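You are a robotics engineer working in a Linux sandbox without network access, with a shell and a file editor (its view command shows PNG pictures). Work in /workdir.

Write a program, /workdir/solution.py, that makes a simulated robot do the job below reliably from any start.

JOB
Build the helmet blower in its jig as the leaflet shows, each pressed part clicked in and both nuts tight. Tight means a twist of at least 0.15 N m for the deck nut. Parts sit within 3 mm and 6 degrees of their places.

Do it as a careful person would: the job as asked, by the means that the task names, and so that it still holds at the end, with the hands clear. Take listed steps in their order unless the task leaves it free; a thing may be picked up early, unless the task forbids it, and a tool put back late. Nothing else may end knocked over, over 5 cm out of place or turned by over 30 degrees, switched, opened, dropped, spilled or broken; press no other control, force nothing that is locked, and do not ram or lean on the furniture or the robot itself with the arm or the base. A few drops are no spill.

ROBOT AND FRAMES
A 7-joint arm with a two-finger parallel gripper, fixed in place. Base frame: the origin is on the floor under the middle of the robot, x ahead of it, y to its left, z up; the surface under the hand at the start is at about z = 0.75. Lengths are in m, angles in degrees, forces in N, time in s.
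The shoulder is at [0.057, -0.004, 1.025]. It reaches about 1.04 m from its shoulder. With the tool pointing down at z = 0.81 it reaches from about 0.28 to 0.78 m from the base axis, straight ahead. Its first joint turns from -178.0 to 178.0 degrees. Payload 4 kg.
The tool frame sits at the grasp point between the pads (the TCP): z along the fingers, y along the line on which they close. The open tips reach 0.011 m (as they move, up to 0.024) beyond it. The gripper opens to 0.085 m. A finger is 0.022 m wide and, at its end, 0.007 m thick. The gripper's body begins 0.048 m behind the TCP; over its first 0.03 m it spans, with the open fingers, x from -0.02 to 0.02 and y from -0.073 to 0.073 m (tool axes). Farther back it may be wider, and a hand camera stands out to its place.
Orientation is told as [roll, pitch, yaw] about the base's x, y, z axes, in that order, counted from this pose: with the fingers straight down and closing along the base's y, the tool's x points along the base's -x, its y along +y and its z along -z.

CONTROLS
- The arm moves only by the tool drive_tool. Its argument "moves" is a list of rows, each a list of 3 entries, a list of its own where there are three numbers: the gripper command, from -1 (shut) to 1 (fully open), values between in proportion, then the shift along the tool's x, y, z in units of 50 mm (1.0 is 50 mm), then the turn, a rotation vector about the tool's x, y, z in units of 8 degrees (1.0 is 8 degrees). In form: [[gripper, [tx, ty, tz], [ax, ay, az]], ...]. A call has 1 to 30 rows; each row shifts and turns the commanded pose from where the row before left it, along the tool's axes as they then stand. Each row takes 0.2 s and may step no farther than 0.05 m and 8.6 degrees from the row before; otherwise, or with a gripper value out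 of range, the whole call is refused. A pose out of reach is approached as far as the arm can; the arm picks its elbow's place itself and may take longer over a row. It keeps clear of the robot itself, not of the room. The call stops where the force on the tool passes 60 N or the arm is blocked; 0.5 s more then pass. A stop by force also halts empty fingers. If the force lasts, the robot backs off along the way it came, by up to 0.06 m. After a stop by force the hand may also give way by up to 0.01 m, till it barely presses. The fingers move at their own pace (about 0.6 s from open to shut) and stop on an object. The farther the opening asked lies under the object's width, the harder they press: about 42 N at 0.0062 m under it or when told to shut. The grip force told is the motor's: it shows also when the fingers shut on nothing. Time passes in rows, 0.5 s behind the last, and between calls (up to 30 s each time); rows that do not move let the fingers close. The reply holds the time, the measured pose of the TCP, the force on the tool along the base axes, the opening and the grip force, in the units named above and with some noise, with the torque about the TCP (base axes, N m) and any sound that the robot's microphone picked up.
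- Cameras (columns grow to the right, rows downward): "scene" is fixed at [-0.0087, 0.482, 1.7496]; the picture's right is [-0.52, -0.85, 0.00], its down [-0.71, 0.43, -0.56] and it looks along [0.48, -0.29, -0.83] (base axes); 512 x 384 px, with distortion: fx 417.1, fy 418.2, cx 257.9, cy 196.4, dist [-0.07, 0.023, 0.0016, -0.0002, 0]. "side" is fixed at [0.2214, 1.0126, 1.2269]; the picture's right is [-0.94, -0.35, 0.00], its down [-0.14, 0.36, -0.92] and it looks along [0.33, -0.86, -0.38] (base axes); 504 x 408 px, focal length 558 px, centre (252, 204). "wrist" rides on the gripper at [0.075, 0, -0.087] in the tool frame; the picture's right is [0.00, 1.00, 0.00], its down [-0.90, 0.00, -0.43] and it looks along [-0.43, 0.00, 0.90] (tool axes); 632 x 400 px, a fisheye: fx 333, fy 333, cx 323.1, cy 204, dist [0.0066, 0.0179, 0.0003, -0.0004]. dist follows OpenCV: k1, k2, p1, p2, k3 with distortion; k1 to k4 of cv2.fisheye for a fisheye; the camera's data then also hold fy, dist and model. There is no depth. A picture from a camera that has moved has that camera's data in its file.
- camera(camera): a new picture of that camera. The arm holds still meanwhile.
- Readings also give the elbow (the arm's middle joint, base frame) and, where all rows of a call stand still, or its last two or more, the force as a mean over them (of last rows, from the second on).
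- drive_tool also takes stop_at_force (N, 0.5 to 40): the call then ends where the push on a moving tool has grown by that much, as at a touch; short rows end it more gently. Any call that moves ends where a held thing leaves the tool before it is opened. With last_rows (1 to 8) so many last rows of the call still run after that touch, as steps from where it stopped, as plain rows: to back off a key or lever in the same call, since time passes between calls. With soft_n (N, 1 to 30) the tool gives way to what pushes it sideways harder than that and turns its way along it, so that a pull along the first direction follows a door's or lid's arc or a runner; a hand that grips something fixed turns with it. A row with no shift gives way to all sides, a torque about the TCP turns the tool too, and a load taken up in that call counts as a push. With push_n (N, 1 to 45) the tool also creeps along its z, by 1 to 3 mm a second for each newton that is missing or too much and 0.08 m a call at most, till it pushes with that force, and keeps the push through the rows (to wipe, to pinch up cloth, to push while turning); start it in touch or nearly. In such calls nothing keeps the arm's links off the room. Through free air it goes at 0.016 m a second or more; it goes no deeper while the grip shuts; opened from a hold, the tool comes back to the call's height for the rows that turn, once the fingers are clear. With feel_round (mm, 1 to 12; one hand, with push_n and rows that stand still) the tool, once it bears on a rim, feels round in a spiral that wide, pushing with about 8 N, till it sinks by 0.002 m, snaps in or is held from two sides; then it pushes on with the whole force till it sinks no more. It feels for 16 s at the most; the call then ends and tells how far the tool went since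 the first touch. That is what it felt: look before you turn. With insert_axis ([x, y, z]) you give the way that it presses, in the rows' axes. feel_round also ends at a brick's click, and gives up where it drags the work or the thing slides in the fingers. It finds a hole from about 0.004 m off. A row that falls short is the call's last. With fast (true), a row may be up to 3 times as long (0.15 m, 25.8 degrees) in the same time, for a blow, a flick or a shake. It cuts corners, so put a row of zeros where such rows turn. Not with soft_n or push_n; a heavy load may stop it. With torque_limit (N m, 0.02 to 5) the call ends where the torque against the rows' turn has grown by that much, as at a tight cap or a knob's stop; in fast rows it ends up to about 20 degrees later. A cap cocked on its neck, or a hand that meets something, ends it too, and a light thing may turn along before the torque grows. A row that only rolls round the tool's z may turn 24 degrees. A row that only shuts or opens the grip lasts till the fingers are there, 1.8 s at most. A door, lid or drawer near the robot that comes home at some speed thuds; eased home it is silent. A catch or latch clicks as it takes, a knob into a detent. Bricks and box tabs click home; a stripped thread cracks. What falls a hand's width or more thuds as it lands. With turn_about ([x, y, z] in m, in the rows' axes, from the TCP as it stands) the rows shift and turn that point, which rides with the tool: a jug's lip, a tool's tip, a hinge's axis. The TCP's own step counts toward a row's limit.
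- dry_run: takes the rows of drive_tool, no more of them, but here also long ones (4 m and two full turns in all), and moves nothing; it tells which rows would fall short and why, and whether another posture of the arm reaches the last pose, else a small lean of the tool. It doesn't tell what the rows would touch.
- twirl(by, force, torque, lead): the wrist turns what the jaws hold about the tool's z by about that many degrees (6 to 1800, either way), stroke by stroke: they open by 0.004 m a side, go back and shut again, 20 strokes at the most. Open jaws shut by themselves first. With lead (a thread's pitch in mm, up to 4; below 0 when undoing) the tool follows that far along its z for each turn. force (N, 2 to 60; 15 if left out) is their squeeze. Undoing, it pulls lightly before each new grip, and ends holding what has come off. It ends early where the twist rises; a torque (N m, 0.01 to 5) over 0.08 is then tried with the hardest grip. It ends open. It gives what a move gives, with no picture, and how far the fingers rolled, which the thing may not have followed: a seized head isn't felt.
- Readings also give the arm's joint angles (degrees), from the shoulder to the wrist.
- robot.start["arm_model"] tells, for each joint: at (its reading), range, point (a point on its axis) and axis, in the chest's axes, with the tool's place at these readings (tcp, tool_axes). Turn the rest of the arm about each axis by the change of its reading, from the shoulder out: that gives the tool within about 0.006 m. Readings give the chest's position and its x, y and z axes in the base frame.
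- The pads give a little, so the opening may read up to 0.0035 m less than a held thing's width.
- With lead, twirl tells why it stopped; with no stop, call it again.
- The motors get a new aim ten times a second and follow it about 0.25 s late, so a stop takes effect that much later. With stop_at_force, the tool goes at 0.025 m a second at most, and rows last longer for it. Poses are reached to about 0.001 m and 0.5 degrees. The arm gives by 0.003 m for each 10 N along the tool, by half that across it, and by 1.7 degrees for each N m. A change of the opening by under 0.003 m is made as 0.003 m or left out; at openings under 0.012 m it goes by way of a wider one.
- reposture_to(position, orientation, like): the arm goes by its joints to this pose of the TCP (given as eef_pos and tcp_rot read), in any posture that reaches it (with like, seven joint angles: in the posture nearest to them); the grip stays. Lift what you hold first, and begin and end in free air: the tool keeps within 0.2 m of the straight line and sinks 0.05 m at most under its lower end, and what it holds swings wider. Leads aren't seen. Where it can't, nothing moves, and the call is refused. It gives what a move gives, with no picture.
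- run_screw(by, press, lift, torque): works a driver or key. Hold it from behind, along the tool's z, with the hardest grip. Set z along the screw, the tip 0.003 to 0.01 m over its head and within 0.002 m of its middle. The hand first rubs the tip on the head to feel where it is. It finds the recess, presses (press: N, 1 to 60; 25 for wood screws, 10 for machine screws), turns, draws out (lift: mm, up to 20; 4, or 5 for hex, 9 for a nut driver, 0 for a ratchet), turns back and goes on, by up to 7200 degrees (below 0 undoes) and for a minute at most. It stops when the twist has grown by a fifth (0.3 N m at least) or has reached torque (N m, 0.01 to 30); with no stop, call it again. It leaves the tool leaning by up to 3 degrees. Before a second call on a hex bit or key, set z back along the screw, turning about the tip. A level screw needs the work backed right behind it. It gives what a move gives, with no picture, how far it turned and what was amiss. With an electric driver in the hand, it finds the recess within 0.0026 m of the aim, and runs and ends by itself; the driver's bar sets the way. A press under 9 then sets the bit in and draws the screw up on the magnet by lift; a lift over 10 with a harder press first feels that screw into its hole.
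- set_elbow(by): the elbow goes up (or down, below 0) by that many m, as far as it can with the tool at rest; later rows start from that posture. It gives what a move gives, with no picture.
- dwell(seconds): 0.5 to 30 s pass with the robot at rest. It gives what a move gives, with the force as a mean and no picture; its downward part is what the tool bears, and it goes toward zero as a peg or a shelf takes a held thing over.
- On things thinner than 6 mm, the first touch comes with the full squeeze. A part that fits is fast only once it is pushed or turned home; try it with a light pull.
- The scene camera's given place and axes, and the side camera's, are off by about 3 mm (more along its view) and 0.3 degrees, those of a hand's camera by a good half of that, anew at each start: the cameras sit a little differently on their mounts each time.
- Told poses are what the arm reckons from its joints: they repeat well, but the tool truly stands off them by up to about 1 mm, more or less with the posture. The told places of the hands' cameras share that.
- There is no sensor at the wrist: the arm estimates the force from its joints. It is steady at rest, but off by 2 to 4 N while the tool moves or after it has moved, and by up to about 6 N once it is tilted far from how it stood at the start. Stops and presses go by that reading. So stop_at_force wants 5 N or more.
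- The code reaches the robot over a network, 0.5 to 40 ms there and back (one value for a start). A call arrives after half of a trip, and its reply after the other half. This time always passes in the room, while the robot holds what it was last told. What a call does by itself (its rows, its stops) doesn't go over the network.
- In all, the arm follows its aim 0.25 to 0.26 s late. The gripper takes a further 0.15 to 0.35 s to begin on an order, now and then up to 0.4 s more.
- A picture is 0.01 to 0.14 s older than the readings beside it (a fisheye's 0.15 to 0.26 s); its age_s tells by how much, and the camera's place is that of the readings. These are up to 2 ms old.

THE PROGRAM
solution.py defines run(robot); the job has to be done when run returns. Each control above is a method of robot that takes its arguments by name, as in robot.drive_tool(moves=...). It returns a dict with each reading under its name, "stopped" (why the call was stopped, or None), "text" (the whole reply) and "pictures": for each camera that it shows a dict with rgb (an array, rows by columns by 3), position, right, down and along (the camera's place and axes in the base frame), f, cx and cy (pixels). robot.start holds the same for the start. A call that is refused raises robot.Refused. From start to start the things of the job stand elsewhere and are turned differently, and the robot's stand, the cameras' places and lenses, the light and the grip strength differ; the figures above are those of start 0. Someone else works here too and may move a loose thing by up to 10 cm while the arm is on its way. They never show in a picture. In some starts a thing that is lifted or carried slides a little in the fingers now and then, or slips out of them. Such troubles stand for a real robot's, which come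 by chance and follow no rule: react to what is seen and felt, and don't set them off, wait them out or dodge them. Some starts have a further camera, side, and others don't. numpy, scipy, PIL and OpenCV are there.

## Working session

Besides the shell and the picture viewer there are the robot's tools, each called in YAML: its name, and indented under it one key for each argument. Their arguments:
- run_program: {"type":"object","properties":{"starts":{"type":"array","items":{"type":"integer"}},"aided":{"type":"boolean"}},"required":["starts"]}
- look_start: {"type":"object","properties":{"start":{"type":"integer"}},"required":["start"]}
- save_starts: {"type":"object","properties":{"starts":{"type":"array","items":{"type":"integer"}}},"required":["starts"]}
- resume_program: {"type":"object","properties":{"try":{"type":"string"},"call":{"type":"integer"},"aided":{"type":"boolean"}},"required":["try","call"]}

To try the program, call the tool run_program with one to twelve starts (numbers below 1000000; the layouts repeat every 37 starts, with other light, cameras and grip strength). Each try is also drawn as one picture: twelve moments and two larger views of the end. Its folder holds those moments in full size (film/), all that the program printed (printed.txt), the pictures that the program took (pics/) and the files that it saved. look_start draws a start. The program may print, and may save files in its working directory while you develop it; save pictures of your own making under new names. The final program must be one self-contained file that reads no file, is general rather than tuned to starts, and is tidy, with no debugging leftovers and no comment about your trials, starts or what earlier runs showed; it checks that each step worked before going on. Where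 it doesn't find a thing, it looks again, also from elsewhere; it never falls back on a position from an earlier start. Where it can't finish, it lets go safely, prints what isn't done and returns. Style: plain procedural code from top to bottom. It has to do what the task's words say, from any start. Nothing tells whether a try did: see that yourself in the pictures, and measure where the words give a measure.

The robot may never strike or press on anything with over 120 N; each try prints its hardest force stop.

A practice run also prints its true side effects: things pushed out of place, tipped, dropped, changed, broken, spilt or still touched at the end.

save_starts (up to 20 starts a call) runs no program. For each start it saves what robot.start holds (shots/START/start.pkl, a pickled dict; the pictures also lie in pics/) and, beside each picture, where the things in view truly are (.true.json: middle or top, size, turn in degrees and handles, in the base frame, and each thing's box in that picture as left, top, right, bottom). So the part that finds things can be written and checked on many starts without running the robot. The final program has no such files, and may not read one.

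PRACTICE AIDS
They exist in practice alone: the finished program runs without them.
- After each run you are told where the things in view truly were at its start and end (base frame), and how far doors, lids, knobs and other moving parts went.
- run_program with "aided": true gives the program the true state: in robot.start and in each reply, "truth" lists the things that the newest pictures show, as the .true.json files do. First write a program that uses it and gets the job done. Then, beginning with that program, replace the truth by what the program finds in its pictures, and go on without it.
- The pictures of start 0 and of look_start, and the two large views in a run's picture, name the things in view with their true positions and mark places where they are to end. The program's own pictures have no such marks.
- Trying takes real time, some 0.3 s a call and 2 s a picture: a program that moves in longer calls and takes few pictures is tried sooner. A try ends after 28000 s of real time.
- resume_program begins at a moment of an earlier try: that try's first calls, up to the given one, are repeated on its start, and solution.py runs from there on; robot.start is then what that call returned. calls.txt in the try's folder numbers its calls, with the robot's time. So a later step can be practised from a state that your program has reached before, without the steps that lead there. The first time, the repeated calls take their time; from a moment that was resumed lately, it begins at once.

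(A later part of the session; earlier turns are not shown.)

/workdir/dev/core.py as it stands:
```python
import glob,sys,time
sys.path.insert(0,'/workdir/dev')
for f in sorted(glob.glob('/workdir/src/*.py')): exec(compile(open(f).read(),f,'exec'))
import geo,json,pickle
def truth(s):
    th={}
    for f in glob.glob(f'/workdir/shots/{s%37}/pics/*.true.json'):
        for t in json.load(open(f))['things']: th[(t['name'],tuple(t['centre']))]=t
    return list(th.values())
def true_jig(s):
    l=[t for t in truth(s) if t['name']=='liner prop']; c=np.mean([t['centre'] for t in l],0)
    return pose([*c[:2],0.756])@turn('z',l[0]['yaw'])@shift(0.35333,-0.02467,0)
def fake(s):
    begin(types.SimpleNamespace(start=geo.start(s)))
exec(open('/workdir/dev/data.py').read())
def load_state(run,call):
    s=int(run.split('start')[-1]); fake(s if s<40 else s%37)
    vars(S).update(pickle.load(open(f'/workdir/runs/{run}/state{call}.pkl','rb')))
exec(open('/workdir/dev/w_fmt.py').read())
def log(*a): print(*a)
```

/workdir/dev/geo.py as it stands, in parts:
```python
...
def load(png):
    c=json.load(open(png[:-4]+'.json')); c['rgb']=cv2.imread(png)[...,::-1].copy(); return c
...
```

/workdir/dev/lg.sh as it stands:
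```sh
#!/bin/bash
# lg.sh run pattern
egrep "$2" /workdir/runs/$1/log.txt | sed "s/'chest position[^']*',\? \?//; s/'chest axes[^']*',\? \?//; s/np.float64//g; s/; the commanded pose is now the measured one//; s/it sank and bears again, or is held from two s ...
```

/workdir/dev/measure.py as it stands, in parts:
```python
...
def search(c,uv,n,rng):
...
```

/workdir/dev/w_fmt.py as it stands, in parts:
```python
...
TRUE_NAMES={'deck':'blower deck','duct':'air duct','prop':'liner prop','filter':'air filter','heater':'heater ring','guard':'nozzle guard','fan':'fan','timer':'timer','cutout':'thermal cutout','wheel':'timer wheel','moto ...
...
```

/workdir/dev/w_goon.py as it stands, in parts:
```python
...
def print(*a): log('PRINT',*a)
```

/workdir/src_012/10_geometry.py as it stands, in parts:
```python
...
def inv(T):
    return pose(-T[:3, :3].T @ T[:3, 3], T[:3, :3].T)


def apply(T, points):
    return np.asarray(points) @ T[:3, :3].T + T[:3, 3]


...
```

```bash
cd /workdir && dev/lg.sh 012_start44 "^\[(2[89][0-9]|3[0-9][0-9]|40[0-9]) " 210 | grep -v "PRINT\|measure"; sed -n '314,322p' runs/012_start60/calls_full.txt | cut -c1-260
```

```text
[284 560s 1668r] inspect deck 0.55 (-212.4,1.2,0.1 yaw0.1 tilt0.1) moved [-0.7 0.1 0.0 0.5 0.2 0.2] T(-2.9,-0.9,1.4 z[0.756, 0.815] tilt0 yaw-135.0)
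[284 560s 1669r] plan deck HOME c1.4 w50 tipz46.0 m5/5 lean0/0 wrist-9/12
[286 566s 1681r] hover 0.67 [-0.4 0.4 0.0 -0.0 -0.0 -0.1] T(-2.4,-0.9,1.5 z[0.756, 0.815] tilt0 yaw-135.0)
[289 571s 1696r] grip 48.4 of 50.0 31.5 [0.1 -0.1 0.2 0.1 0.1 0.2]
[294 578s 1720r] host 0.39 [-0.5 0.4 -0.0 -0.0 0.0 -0.2]
[295 579s 1724r] lined [-0.7 0.1 -0.0 -0.0 -0.1 -0.1] T(-0.5,0.7,1.0 z[0.793, 0.853] tilt0 yaw-135.0)
[296 581s 1732r] entered 14.5 of 14.0 [-0.0 0.4 -14.5 -0.0 -0.2 -0.1] [0.5, -1.1, 0.9] False T(-1.2,1.2,0.9 z[0.787, 0.849] tilt1 yaw-135.0)
[297 582s 1740r] leaned 13.8 [-0.8, -2.0, 5.6] False
[299 593s 1799r] felt 7.8 [0.3 -0.2 -7.8 -0.1 -1.4 -0.2] ['stopped in row 2: SANK'] False T(0.7,-0.1,1.2 z[0.773, 0.849] tilt6 yaw-135.0)
[300 595s 1808r] pressed 0 7.4 [0.3 -0.0 -7.4 0.1 -1.3 -0.2] [-1.7, 1.7, 15.1] False T(0.7,-0.2,0.8 z[0.773, 0.849] tilt6 yaw-135.0)
[306 606s 1835r] poked 28 5.9 [0.1 1.0 -5.9 -0.0 -0.1 -0.2] [-1.4, -0.7, 5.3] True False [] T(-0.2,-0.1,-6.6 z[0.773, 0.849] tilt6 yaw-135.0)
[311 614s 1858r] poked 40 6.7 [0.6 -0.4 -6.7 0.3 0.1 -0.2] [-1.7, -0.8, 5.5] True False [] T(-0.2,-0.1,-6.6 z[0.773, 0.848] tilt7 yaw-135.0)
[313 617s 1864r] miss [0.3 0.1 3.1 -0.1 0.2 0.3] [1.7, -0.8, -2.0]
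[314 618s 1865r] TROUBLE the deck does not sit right None
[321 627s 1888r] inspect deck 0.29 (1.5,-2.8,21.8 yaw0.0 tilt3.8) moved [1.9 -1.9 3.7 -2.2 -0.9 -0.1] T(-1.7,-0.6,-2.9 z[0.773, 0.848] tilt7 yaw-135.0)
[321 627s 1889r] plan deck HOME c1.4 w50 tipz46.0 m5/5 lean4/0 wrist17/17
[323 632s 1900r] hover 0.28 [0.1 0.1 0.0 0.0 -0.0 0.1] T(-1.7,-0.8,-2.9 z[0.773, 0.848] tilt7 yaw-135.0)
[326 636s 1911r] grip 49.1 of 50.0 31.8 [0.3 -0.8 -1.8 0.2 -0.2 0.1]
[331 642s 1936r] host 0.5 [-0.4 0.4 -0.0 -0.0 -0.0 0.0]
[332 643s 1938r] lined [0.2 0.1 -0.0 -0.2 0.0 -0.0] T(-0.8,-0.0,-3.0 z[0.796, 0.861] tilt3 yaw-135.0)
[333 647s 1950r] entered -1.4 of 14.0 [-0.7 -0.3 1.4 -0.3 0.0 0.1] [0.2, -2.3, 0.5] False T(-1.5,0.6,-3.0 z[0.774, 0.838] tilt3 yaw-134.0)
[334 648s 1959r] pressed 0 -4.6 [-0.5 0.0 4.6 -0.5 0.2 0.4] [-2.6, 3.9, 9.8] False T(-1.4,1.2,-3.2 z[0.774, 0.833] tilt0 yaw-134.0)
[340 660s 1990r] poked 28 -1.4 [0.2 0.5 1.4 0.3 0.3 0.2] [1.1, -1.0, 0.6] True False [] T(-2.3,0.2,1.4 z[0.774, 0.833] tilt0 yaw-134.0)
[344 669s 2022r] poked 40 -18.7 [1.8 8.8 18.7 -1.2 0.5 0.5] [-4.2, -6.2, 17.9] False False [] T(-3.3,-0.8,1.4 z[0.774, 0.833] tilt0 yaw-134.0)
[345 671s 2030r] TROUBLE the deck does not sit right None
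[352 681s 2050r] inspect deck 0.51 (-1.6,-1.0,18.3 yaw0.2 tilt0.5) moved [-1.9 -1.4 0.3 -0.9 0.4 0.5] T(-1.8,1.0,1.6 z[0.774, 0.833] tilt0 yaw-135.0)
[352 681s 2051r] plan deck HOME c1.4 w50 tipz46.0 m5/5 lean1/0 wrist-3/-3
[354 686s 2061r] hover 0.7 [0.1 0.3 0.0 0.0 -0.0 0.0] T(-1.6,0.7,1.7 z[0.774, 0.833] tilt0 yaw-135.0)
[357 690s 2070r] grip 50.0 of 50.0 26.8 [-0.8 0.5 0.3 0.1 0.0 -0.2]
[362 696s 2086r] host 0.42 [-0.7 0.3 -0.0 -0.0 0.0 -0.0]
[363 697s 2089r] lined [0.0 -0.5 0.0 0.2 0.1 0.0] T(-0.2,1.0,1.6 z[0.792, 0.853] tilt1 yaw-135.0)
[364 700s 2101r] entered 0.2 of 14.0 [-0.3 -0.1 -0.2 0.2 -0.0 0.0] [0.9, -1.0, 1.7] False T(-0.8,1.1,1.6 z[0.774, 0.833] tilt0 yaw-135.0)
[365 702s 2109r] pressed 0 -0.0 [-0.0 -0.1 0.0 0.2 0.3 0.0] [-3.4, 1.9, 16.7] False T(-0.4,0.7,1.4 z[0.774, 0.833] tilt0 yaw-135.0)
[371 714s 2138r] poked 28 -1.6 [0.9 -0.5 1.6 0.1 0.0 0.1] [-0.3, 0.6, 5.8] True False [] T(-1.4,1.7,1.4 z[0.774, 0.833] tilt0 yaw-135.0)
[373 716s 2143r] miss [0.0 -0.4 2.3 0.1 0.1 -0.0] [-0.1, -0.8, -2.1]
[377 724s 2162r] poked 40 -3.1 [0.5 0.1 3.1 0.0 -0.1 0.2] [0.3, 2.1, 4.3] True False [] T(-1.4,1.7,1.4 z[0.774, 0.833] tilt0 yaw-135.0)
[378 726s 2164r] TROUBLE the deck does not sit right None
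[385 735s 2181r] inspect deck 0.52 (-0.2,1.1,18.3 yaw-0.3 tilt0.3) moved [0.9 0.7 0.3 -0.3 -0.2 -0.3] T(-1.4,0.6,1.7 z[0.774, 0.833] tilt0 yaw-135.0)
[385 735s 2182r] plan deck HOME c1.4 w50 tipz46.0 m5/5 lean0/0 wrist-3/-3
[387 741s 2192r] hover 0.64 [0.3 0.0 0.0 0.0 0.0 -0.0] T(-1.6,0.3,1.7 z[0.774, 0.833] tilt0 yaw-135.0)
[390 745s 2203r] grip 50.0 of 50.0 32.1 [-0.6 -0.2 -0.4 0.1 -0.2 0.2]
[395 751s 2219r] host 0.48 [-0.3 1.1 -0.0 -0.0 0.0 -0.1]
[396 752s 2220r] lined [-0.3 -0.4 0.0 -0.0 -0.2 0.1] T(-0.5,1.3,1.1 z[0.794, 0.854] tilt0 yaw-135.0)
[397 756s 2231r] entered 0.3 of 14.0 [-0.4 0.0 -0.3 0.1 -0.3 0.1] [0.3, -0.7, 0.3] False T(-0.9,1.2,0.7 z[0.774, 0.833] tilt0 yaw-135.0)
[398 758s 2239r] pressed 0 0.0 [1.1 -0.0 -0.0 0.1 0.1 0.1] [-0.3, 2.2, 13.1] False T(-0.6,1.0,1.4 z[0.774, 0.833] tilt0 yaw-135.0)
[404 769s 2268r] poked 28 -1.7 [0.6 0.0 1.7 0.0 0.5 -0.0] [-0.5, -0.4, 5.1] True False [] T(-0.7,1.1,1.4 z[0.774, 0.833] tilt0 yaw-135.0)
[406 772s 2273r] miss [-0.5 0.0 2.1 -0.4 0.2 -0.0] [1.2, -2.6, -2.1]
314 drive_tool {'moves': 10, 'stop_at_force': 6} 590.3 [0.3465, -0.5347, 0.856] [0.0, 0.1, 89.8] [0.2, -1.2, 1.8] [0.16, -0.01, 0.32] 0.0205 25.7 [-50.5, 50.9, 24.6, 65.7, -20.5, 67.4, -15.4] | stopped in row 7: the force on the tool changed by as much as was 
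315 drive_tool {'moves': 4} 591.6 [0.3466, -0.5351, 0.856] [-0.1, 0.1, 89.8] [-0.7, 0.1, 7.3] [0.19, -0.04, 0.31] 0.0205 25.4 [-50.5, 50.9, 24.6, 65.8, -20.5, 67.2, -15.4] | mean force: [-0.61, 0.07, 7.3]
316 drive_tool {'moves': 4} 593.0 [0.3467, -0.5351, 0.856] [0.0, 0.1, 89.8] [0.1, -1.4, 1.7] [0.15, -0.05, 0.31] 0.0205 25.4 [-50.5, 50.9, 24.6, 65.6, -20.5, 67.4, -15.4] | mean force: [0.16, -1.42, 1.76]
317 drive_tool {'moves': 2, 'push_n': 8, 'feel_round': 2.5, 'insert_axis': [-0.001745328365898309, -1.0842021724855044e-19, 0.9999984769132879]} 610.1 [0.3473, -0.5333, 0.8512] [1.2, -0.1, 88.9] [-9.7, 4.2, 9.0] [0.26, 0.13, 0.06] 0.0205 25.3 [-49.8, 51.7, 25.
318 drive_tool {'moves': 4} 611.4 [0.3475, -0.5333, 0.8514] [1.3, 0.0, 89.0] [-8.4, 1.0, 2.3] [0.28, 0.13, 0.04] 0.0205 26.1 [-49.7, 51.7, 25.0, 65.2, -19.6, 67.7, -17.3] | mean force: [-8.43, 1.05, 2.45]
319 drive_tool {'moves': 3} 613.3 [0.3475, -0.5333, 0.8512] [1.2, 0.0, 89.0] [-0.3, -1.4, -0.9] [0.13, -0.09, 0.09] 0.0315 0.0 [-49.7, 51.6, 24.9, 65.3, -19.7, 67.6, -17.2] | mean force: [-0.3, -1.33, -0.72]
320 drive_tool {'moves': 3} 614.5 [0.3536, -0.5326, 0.8846] [0.7, 0.0, 89.5] [1.5, -1.6, -1.4] [0.24, 0.09, -0.01] 0.0315 0.1 [-49.7, 49.8, 25.0, 62.4, -19.2, 72.0, -17.8] | 
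321 drive_tool {'moves': 2} 615.4 [0.3536, -0.5326, 0.8842] [0.7, -0.1, 89.5] [1.4, -1.4, -1.7] [0.21, 0.08, -0.01] 0.0315 0.1 [-49.7, 49.8, 25.0, 62.3, -19.2, 72.1, -17.8] | mean force: [1.45, -1.58, -1.68]
322 drive_tool {'moves': 1} 616.1 [0.3479, -0.5334, 0.8852] [1.2, 0.0, 88.9] [0.8, -1.9, -0.9] [0.31, 0.02, 0.03] 0.0315 0.1 [-49.8, 49.6, 25.3, 62.7, -18.9, 72.1, -18.0] | 
```

```bash
cd /workdir && grep -h " hard " runs/011_*/log.txt | cut -c1-60; for s in 40 49 50; do grep " grip " runs/011_start$s/log.txt | awk '{printf "%s ",$8}'; echo; done; cat > dev/slips.py <<'EOF'
exec(open('/workdir/dev/core.py').read())
import re
for run in sys.argv[1:]:
  for d in sorted(glob.glob(f'/workdir/runs/{run}_start*')):
    L=open(d+'/calls_full.txt').read().split('\n'); looks=pickle.load(open(d+'/looks.pkl','rb')); logs=open(d+'/log.txt').read().split('\n')
    for l in L:
        if 'left the tool' in l:
            n=int(l.split()[0]); J=looks[-1]['jig']; m=re.search(r'\} ([0-9.]+) \[([^\]]*)\]',l); p=np.array(eval(m.group(2)))
            pl=[x for x in logs if ' plan ' in x and int(x[1:].split()[0])<n][-1].split(']')[1]; g=[x for x in logs if ' grip ' in x and int(x[1:].split()[0])<n][-1]
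            kind=[k for k in TRUE_NAMES if k in pl.split(' HOME')[0].split(' park')[0]][-1]; kind={'timer wheel':'wheel'}.get(pl[6:17],kind)
            aft=next((k for k in looks if k['call']>n+6),None); tr=aft and aft['truth']; tr=(tr['things'] if isinstance(tr,dict) else tr) or []
            print(d[-11:],n,pl[5:30],'dt',round(float(m.group(1))-float(g.split()[1][:-1]),1),'tool',(apply(inv(J),p)*1e3).round(),re.search(r'row \d+',l).group(0),l.split("'moves': ")[1][:2],[((apply(inv(J),t['centre'])*1e3).round().tolist(),t.get('tilt')) for t in tr if t['name']==TRUE_NAMES[kind]][:2])
EOF
timeout 200 python3 dev/slips.py 011 012; python3 - <<'EOF'
import glob,pickle,re,numpy as np
for d in sorted(glob.glob('/workdir/runs/012_start*')):
    J=pickle.load(open(d+'/looks.pkl','rb'))[-1]['jig']; k=[float(l.split()[5]) for l in open(d+'/log.txt') if ' poked 10 ' in l]
    print(d[-2:],round((J[2,3]-0.756)*1e3,2),k,round(np.hypot(*J[:2,3]),2))
EOF
```

```text
[356 663s 1822r] hard 37.7 0.0 T(-0.3,0.0,0.3 z[0.818, 0.83]
[411 759s 2052r] hard 37.0 0.07 T(0.2,1.2,0.1 z[0.818, 0.83]
[314 586s 1707r] hard 35.8 0.02 T(-0.3,-1.0,0.8 z[0.818, 0.8
[273 492s 1455r] hard 35.7 0.29 T(-1.1,0.3,-2.4 z[0.82, 0.83
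[346 638s 1775r] hard 37.7 0.01 T(-0.7,-0.7,1.1 z[0.818, 0.8
[444 814s 2258r] hard 37.6 -0.03 T(0.0,-1.3,0.1 z[0.819, 0.8
31.3 27.8 37.4 30.0 30.8 37.4 30.8 30.2 30.2 32.0 37.1 36.7 26.2 29.5 
31.7 34.8 26.4 35.4 28.5 29.0 28.8 30.4 35.1 28.7 
31.0 27.7 37.7 30.1 30.3 37.4 30.4 37.4 31.1 31.6 37.4 30.9 37.6 29.6 0.3 0.2 0.0 0.0 0.4 0.3 
011_start38 198  timer HOME c0.6 w22 tipz dt 3.6 tool [ 244. -113.  134.] row 7 16 [([316.0, -136.0, 28.0], 0)]
011_start41 441  right nut HOME c2.7 w22  dt 4.8 tool [ 51.   1. 127.] row 13 18 [([57.0, -8.0, 81.0], 6), ([-432.0, 51.0, 6.0], 0)]
011_start42 344  right nut HOME c2.8 w22  dt 3.3 tool [ 51.  -0. 127.] row 8 18 [([69.0, 2.0, 79.0], 4), ([-450.0, 64.0, 2.0], 19)]
011_start47 301  deck HOME c1.4 w50 tipz4 dt 2.5 tool [-149.    0.  178.] row 5 11 [([-212.0, 1.0, 27.0], 0)]
011_start50 374  left nut HOME c2.4 w22 t dt 4.7 tool [-81.  -5. 139.] row 13 16 [([52.0, -1.0, 67.0], 0), ([-141.0, -15.0, 5.0], 0)]
011_start50 474  left nut park c4.1 w22 t dt 3.0 tool [ 222. -133.  144.] row 9 16 [([181.0, -104.0, 61.0], 90), ([177.0, -207.0, 57.0], 90)]
011_start67 70  motor HOME c1.2 w30 tipz dt 1.8 tool [-301. -170.   56.] row 1 16 [([-294.0, -167.0, 14.0], 0)]
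012_start51 54  motor HOME c1.2 w30 tipz dt 3.5 tool [  2.  -0. 144.] row 8 11 [([67.0, -21.0, 37.0], 0)]
012_start51 440  deck HOME c1.4 w50 tipz4 dt 2.9 tool [-181.   -2.  177.] row 4 11 [([-212.0, -5.0, 29.0], 0)]
012_start51 462  deck HOME c1.4 w50 tipz4 dt 2.3 tool [-213.   -3.  170.] row 3 11 [([-214.0, -5.0, 29.0], 0)]
012_start51 503  deck HOME c1.4 w50 tipz4 dt 36.7 tool [  1.   1. 101.] row 1 3} [([-0.0, 0.0, 47.0], 0)]
012_start51 1204  prop 3 park c4.2 w13 tip dt 2.4 tool [ 125. -140.   72.] row 4 23 [([69.0, 47.0, 105.0], 0), ([144.0, -125.0, 2.0], 89)]
44 0.86 [-1.7, -1.7] 0.57
51 -0.15 [] 0.53
53 0.06 [-0.8, -0.7] 0.53
54 -0.43 [-0.3, -0.4] 0.63
55 0.84 [-1.1, -1.1] 0.53
57 0.41 [-1.2, -1.1] 0.53
58 0.43 [-1.0, -1.1] 0.58
60 0.21 [-0.4, -0.1] 0.63
61 1.76 [-1.0, -1.0] 0.63
62 0.38 [-1.0, -1.0] 0.53
64 0.78 [-1.2, -1.2] 0.52
65 -0.04 [-0.7, -0.4] 0.52
```

```bash
cd /workdir && cat dev/pics.py dev/ov.py; sed -n '50,66p' runs/012_start51/calls_full.txt | cut -c1-175; ls runs/012_start51/pics | sed -n '20,32p' | tr '\n' ' '
```

```text
# pics.py run cols scale call... : wrist pictures by call number
import sys,glob,pickle,cv2,numpy as np
d='/workdir/runs/'+sys.argv[1]; cols=int(sys.argv[2]); sc=float(sys.argv[3])
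L=pickle.load(open(d+'/looks.pkl','rb')); fs=sorted(glob.glob(d+'/pics/*wrist.png'))[-len(L):]; calls=np.array([l['call'] for l in L]); ims=[]
for c in sys.argv[4:]:
    k=int(np.abs(calls-int(c)).argmin()); im=cv2.resize((255*(cv2.imread(fs[k])/255.)**0.75).astype(np.uint8),None,fx=sc,fy=sc,interpolation=cv2.INTER_AREA)
    cv2.putText(im,str(calls[k]),(4,16),0,0.6,(0,255,255),2); ims.append(im)
while len(ims)%cols: ims.append(ims[0]*0)
cv2.imwrite('/workdir/tmp/a.png',np.vstack([np.hstack(ims[i:i+cols]) for i in range(0,len(ims),cols)]))
# ov.py run:call:name ... overlays of the program's belief after that look
import sys; sys.path.insert(0,'/workdir/dev')
from core import *
ims=[]; cache={}
for a in sys.argv[2:]:
    run,call,name=a.split(':')
    if run not in cache: cache[run]=run_views(run)
    V=cache[run]; k=[v['look']['call'] for v in V].index(int(call)); v=V[k]; l=V[min(k+1,len(V)-1)]['look']
    p=next(p for p in l['parts'] if p['name']==name); T=p['T'] if v['look']['held']!=name else v['tool']@v['look']['hold']; m=SHAPES[p['kind']]
    c=apply(T,m['middle']); half=int(m['reach']*333/norm(c-v['T'][:3,3])*1.25)
    ims.append(cv2.resize(overlay(v,[(T,m)],3,c,half),(380,380),interpolation=cv2.INTER_AREA))
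sheet(ims,int(sys.argv[1]))
50 drive_tool {'moves': 1} 108.6 [0.4771, -0.0691, 0.8261] [0.3, 2.4, -150.3] [0.1, -1.3, 0.8] [0.04, -0.01, -0.13] 0.04 0.0 [-21.6, 32.7, -15.7, 110.4, 12.1, 36.4, 28.6] | 
51 drive_tool {'moves': 8, 'stop_at_force': 8} 110.7 [0.4772, -0.0698, 0.7916] [0.3, 2.4, -150.3] [-0.2, -0.8, 1.0] [0.17, -0.06, -0.08] 0.04 0.1 [-20.4, 36.7, -13.8, 111.9, 1
52 drive_tool {'moves': 3} 112.4 [0.4772, -0.0698, 0.7921] [0.0, 2.4, -150.7] [-1.8, -0.9, 0.0] [0.05, -0.28, -0.11] 0.0296 25.7 [-20.6, 36.7, -14.0, 111.7, 13.3, 31.2, 27.4] 
53 drive_tool {'moves': 3} 113.6 [0.4774, -0.0699, 0.8118] [0.0, 2.4, -150.7] [0.8, -0.3, -1.2] [0.11, 0.03, -0.13] 0.0296 26.2 [-21.4, 34.5, -15.1, 110.8, 12.4, 34.4, 28.2] |
54 drive_tool {'moves': 11} 115.5 [0.5232, 0.0689, 0.8999] [0.1, -0.2, -150.5] [-0.7, -0.4, -0.1] [0.08, -0.13, -0.12] 0.02 0.0 [-3.0, 31.5, -17.3, 94.2, 11.0, 56.1, 11.4] | h
55 drive_tool {'moves': 3} 116.7 [0.5232, 0.0689, 0.9] [0.1, -0.1, -150.4] [-1.6, 0.1, -0.6] [0.02, -0.25, -0.09] 0.02 0.0 [-3.1, 31.5, -17.4, 94.3, 10.9, 56.0, 11.6] | mean f
56 drive_tool {'moves': 5} 118.2 [0.5235, 0.0689, 0.9605] [0.0, -0.1, -150.4] [0.0, -1.0, -0.6] [0.09, 0.1, -0.13] 0.02 0.2 [-3.7, 27.3, -18.2, 88.7, 9.1, 65.5, 13.2] | 
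57 drive_tool {'moves': 9} 120.6 [0.5439, 0.1486, 0.9267] [-0.1, 22.1, 179.6] [-0.2, 0.1, 1.6] [0.03, 0.16, 0.01] 0.02 0.0 [18.8, 21.9, -4.0, 108.1, 19.2, 30.9, -37.5] | mean 
58 camera {'camera': 'wrist'}  | taken
59 drive_tool {'moves': 6} 122.4 [0.543, -0.0115, 0.9268] [0.1, 22.0, 179.7] [-0.9, -0.8, -1.3] [0.11, -0.13, 0.05] 0.02 0.0 [-10.9, 19.1, -11.6, 113.1, 8.6, 26.3, -6.7] | mea
60 camera {'camera': 'wrist'}  | taken
61 drive_tool {'moves': 5} 124.0 [0.4229, -0.0097, 0.9267] [0.1, 22.0, 179.7] [-0.8, -0.7, -0.3] [0.2, -0.08, -0.08] 0.02 0.0 [-15.9, 5.1, -14.7, 132.2, 2.7, 20.8, -1.1] | mea
62 camera {'camera': 'wrist'}  | taken
63 drive_tool {'moves': 6} 126.0 [0.4244, 0.1504, 0.926] [0.1, 22.0, 179.5] [0.0, -0.5, -0.2] [0.06, -0.04, -0.11] 0.02 0.0 [31.4, 10.0, 0.2, 126.0, 25.4, 27.4, -52.7] | mean 
64 camera {'camera': 'wrist'}  | taken
65 drive_tool {'moves': 10} 135.3 [0.5081, 0.4911, 0.9259] [0.1, 22.0, 179.5] [-0.5, -0.5, -1.1] [0.03, -0.09, -0.06] 0.02 0.0 [54.8, 45.4, -2.3, 64.7, 23.3, 59.6, -66.9] | me
66 camera {'camera': 'wrist'}  | taken
021_wrist.png 024_wrist.json 024_wrist.png 026_wrist.json 026_wrist.png 028_wrist.json 028_wrist.png 031_wrist.json 031_wrist.png 035_wrist.json 035_wrist.png 038_wrist.json 038_wrist.png 
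```

```bash
cd /workdir && ls && wc -l src/*
```

```text
dev
pics
runs
shots
solution.py
src
src_011
src_012
start0
tmp
  195 src/10_geometry.py
  132 src/20_models.py
  169 src/30_arm.py
  196 src/40_vision.py
   53 src/45_search.py
  231 src/47_detect.py
   84 src/50_travel.py
   69 src/60_survey.py
  198 src/65_plan.py
  205 src/70_handle.py
  143 src/75_fit.py
  135 src/90_job.py
 1810 total
```

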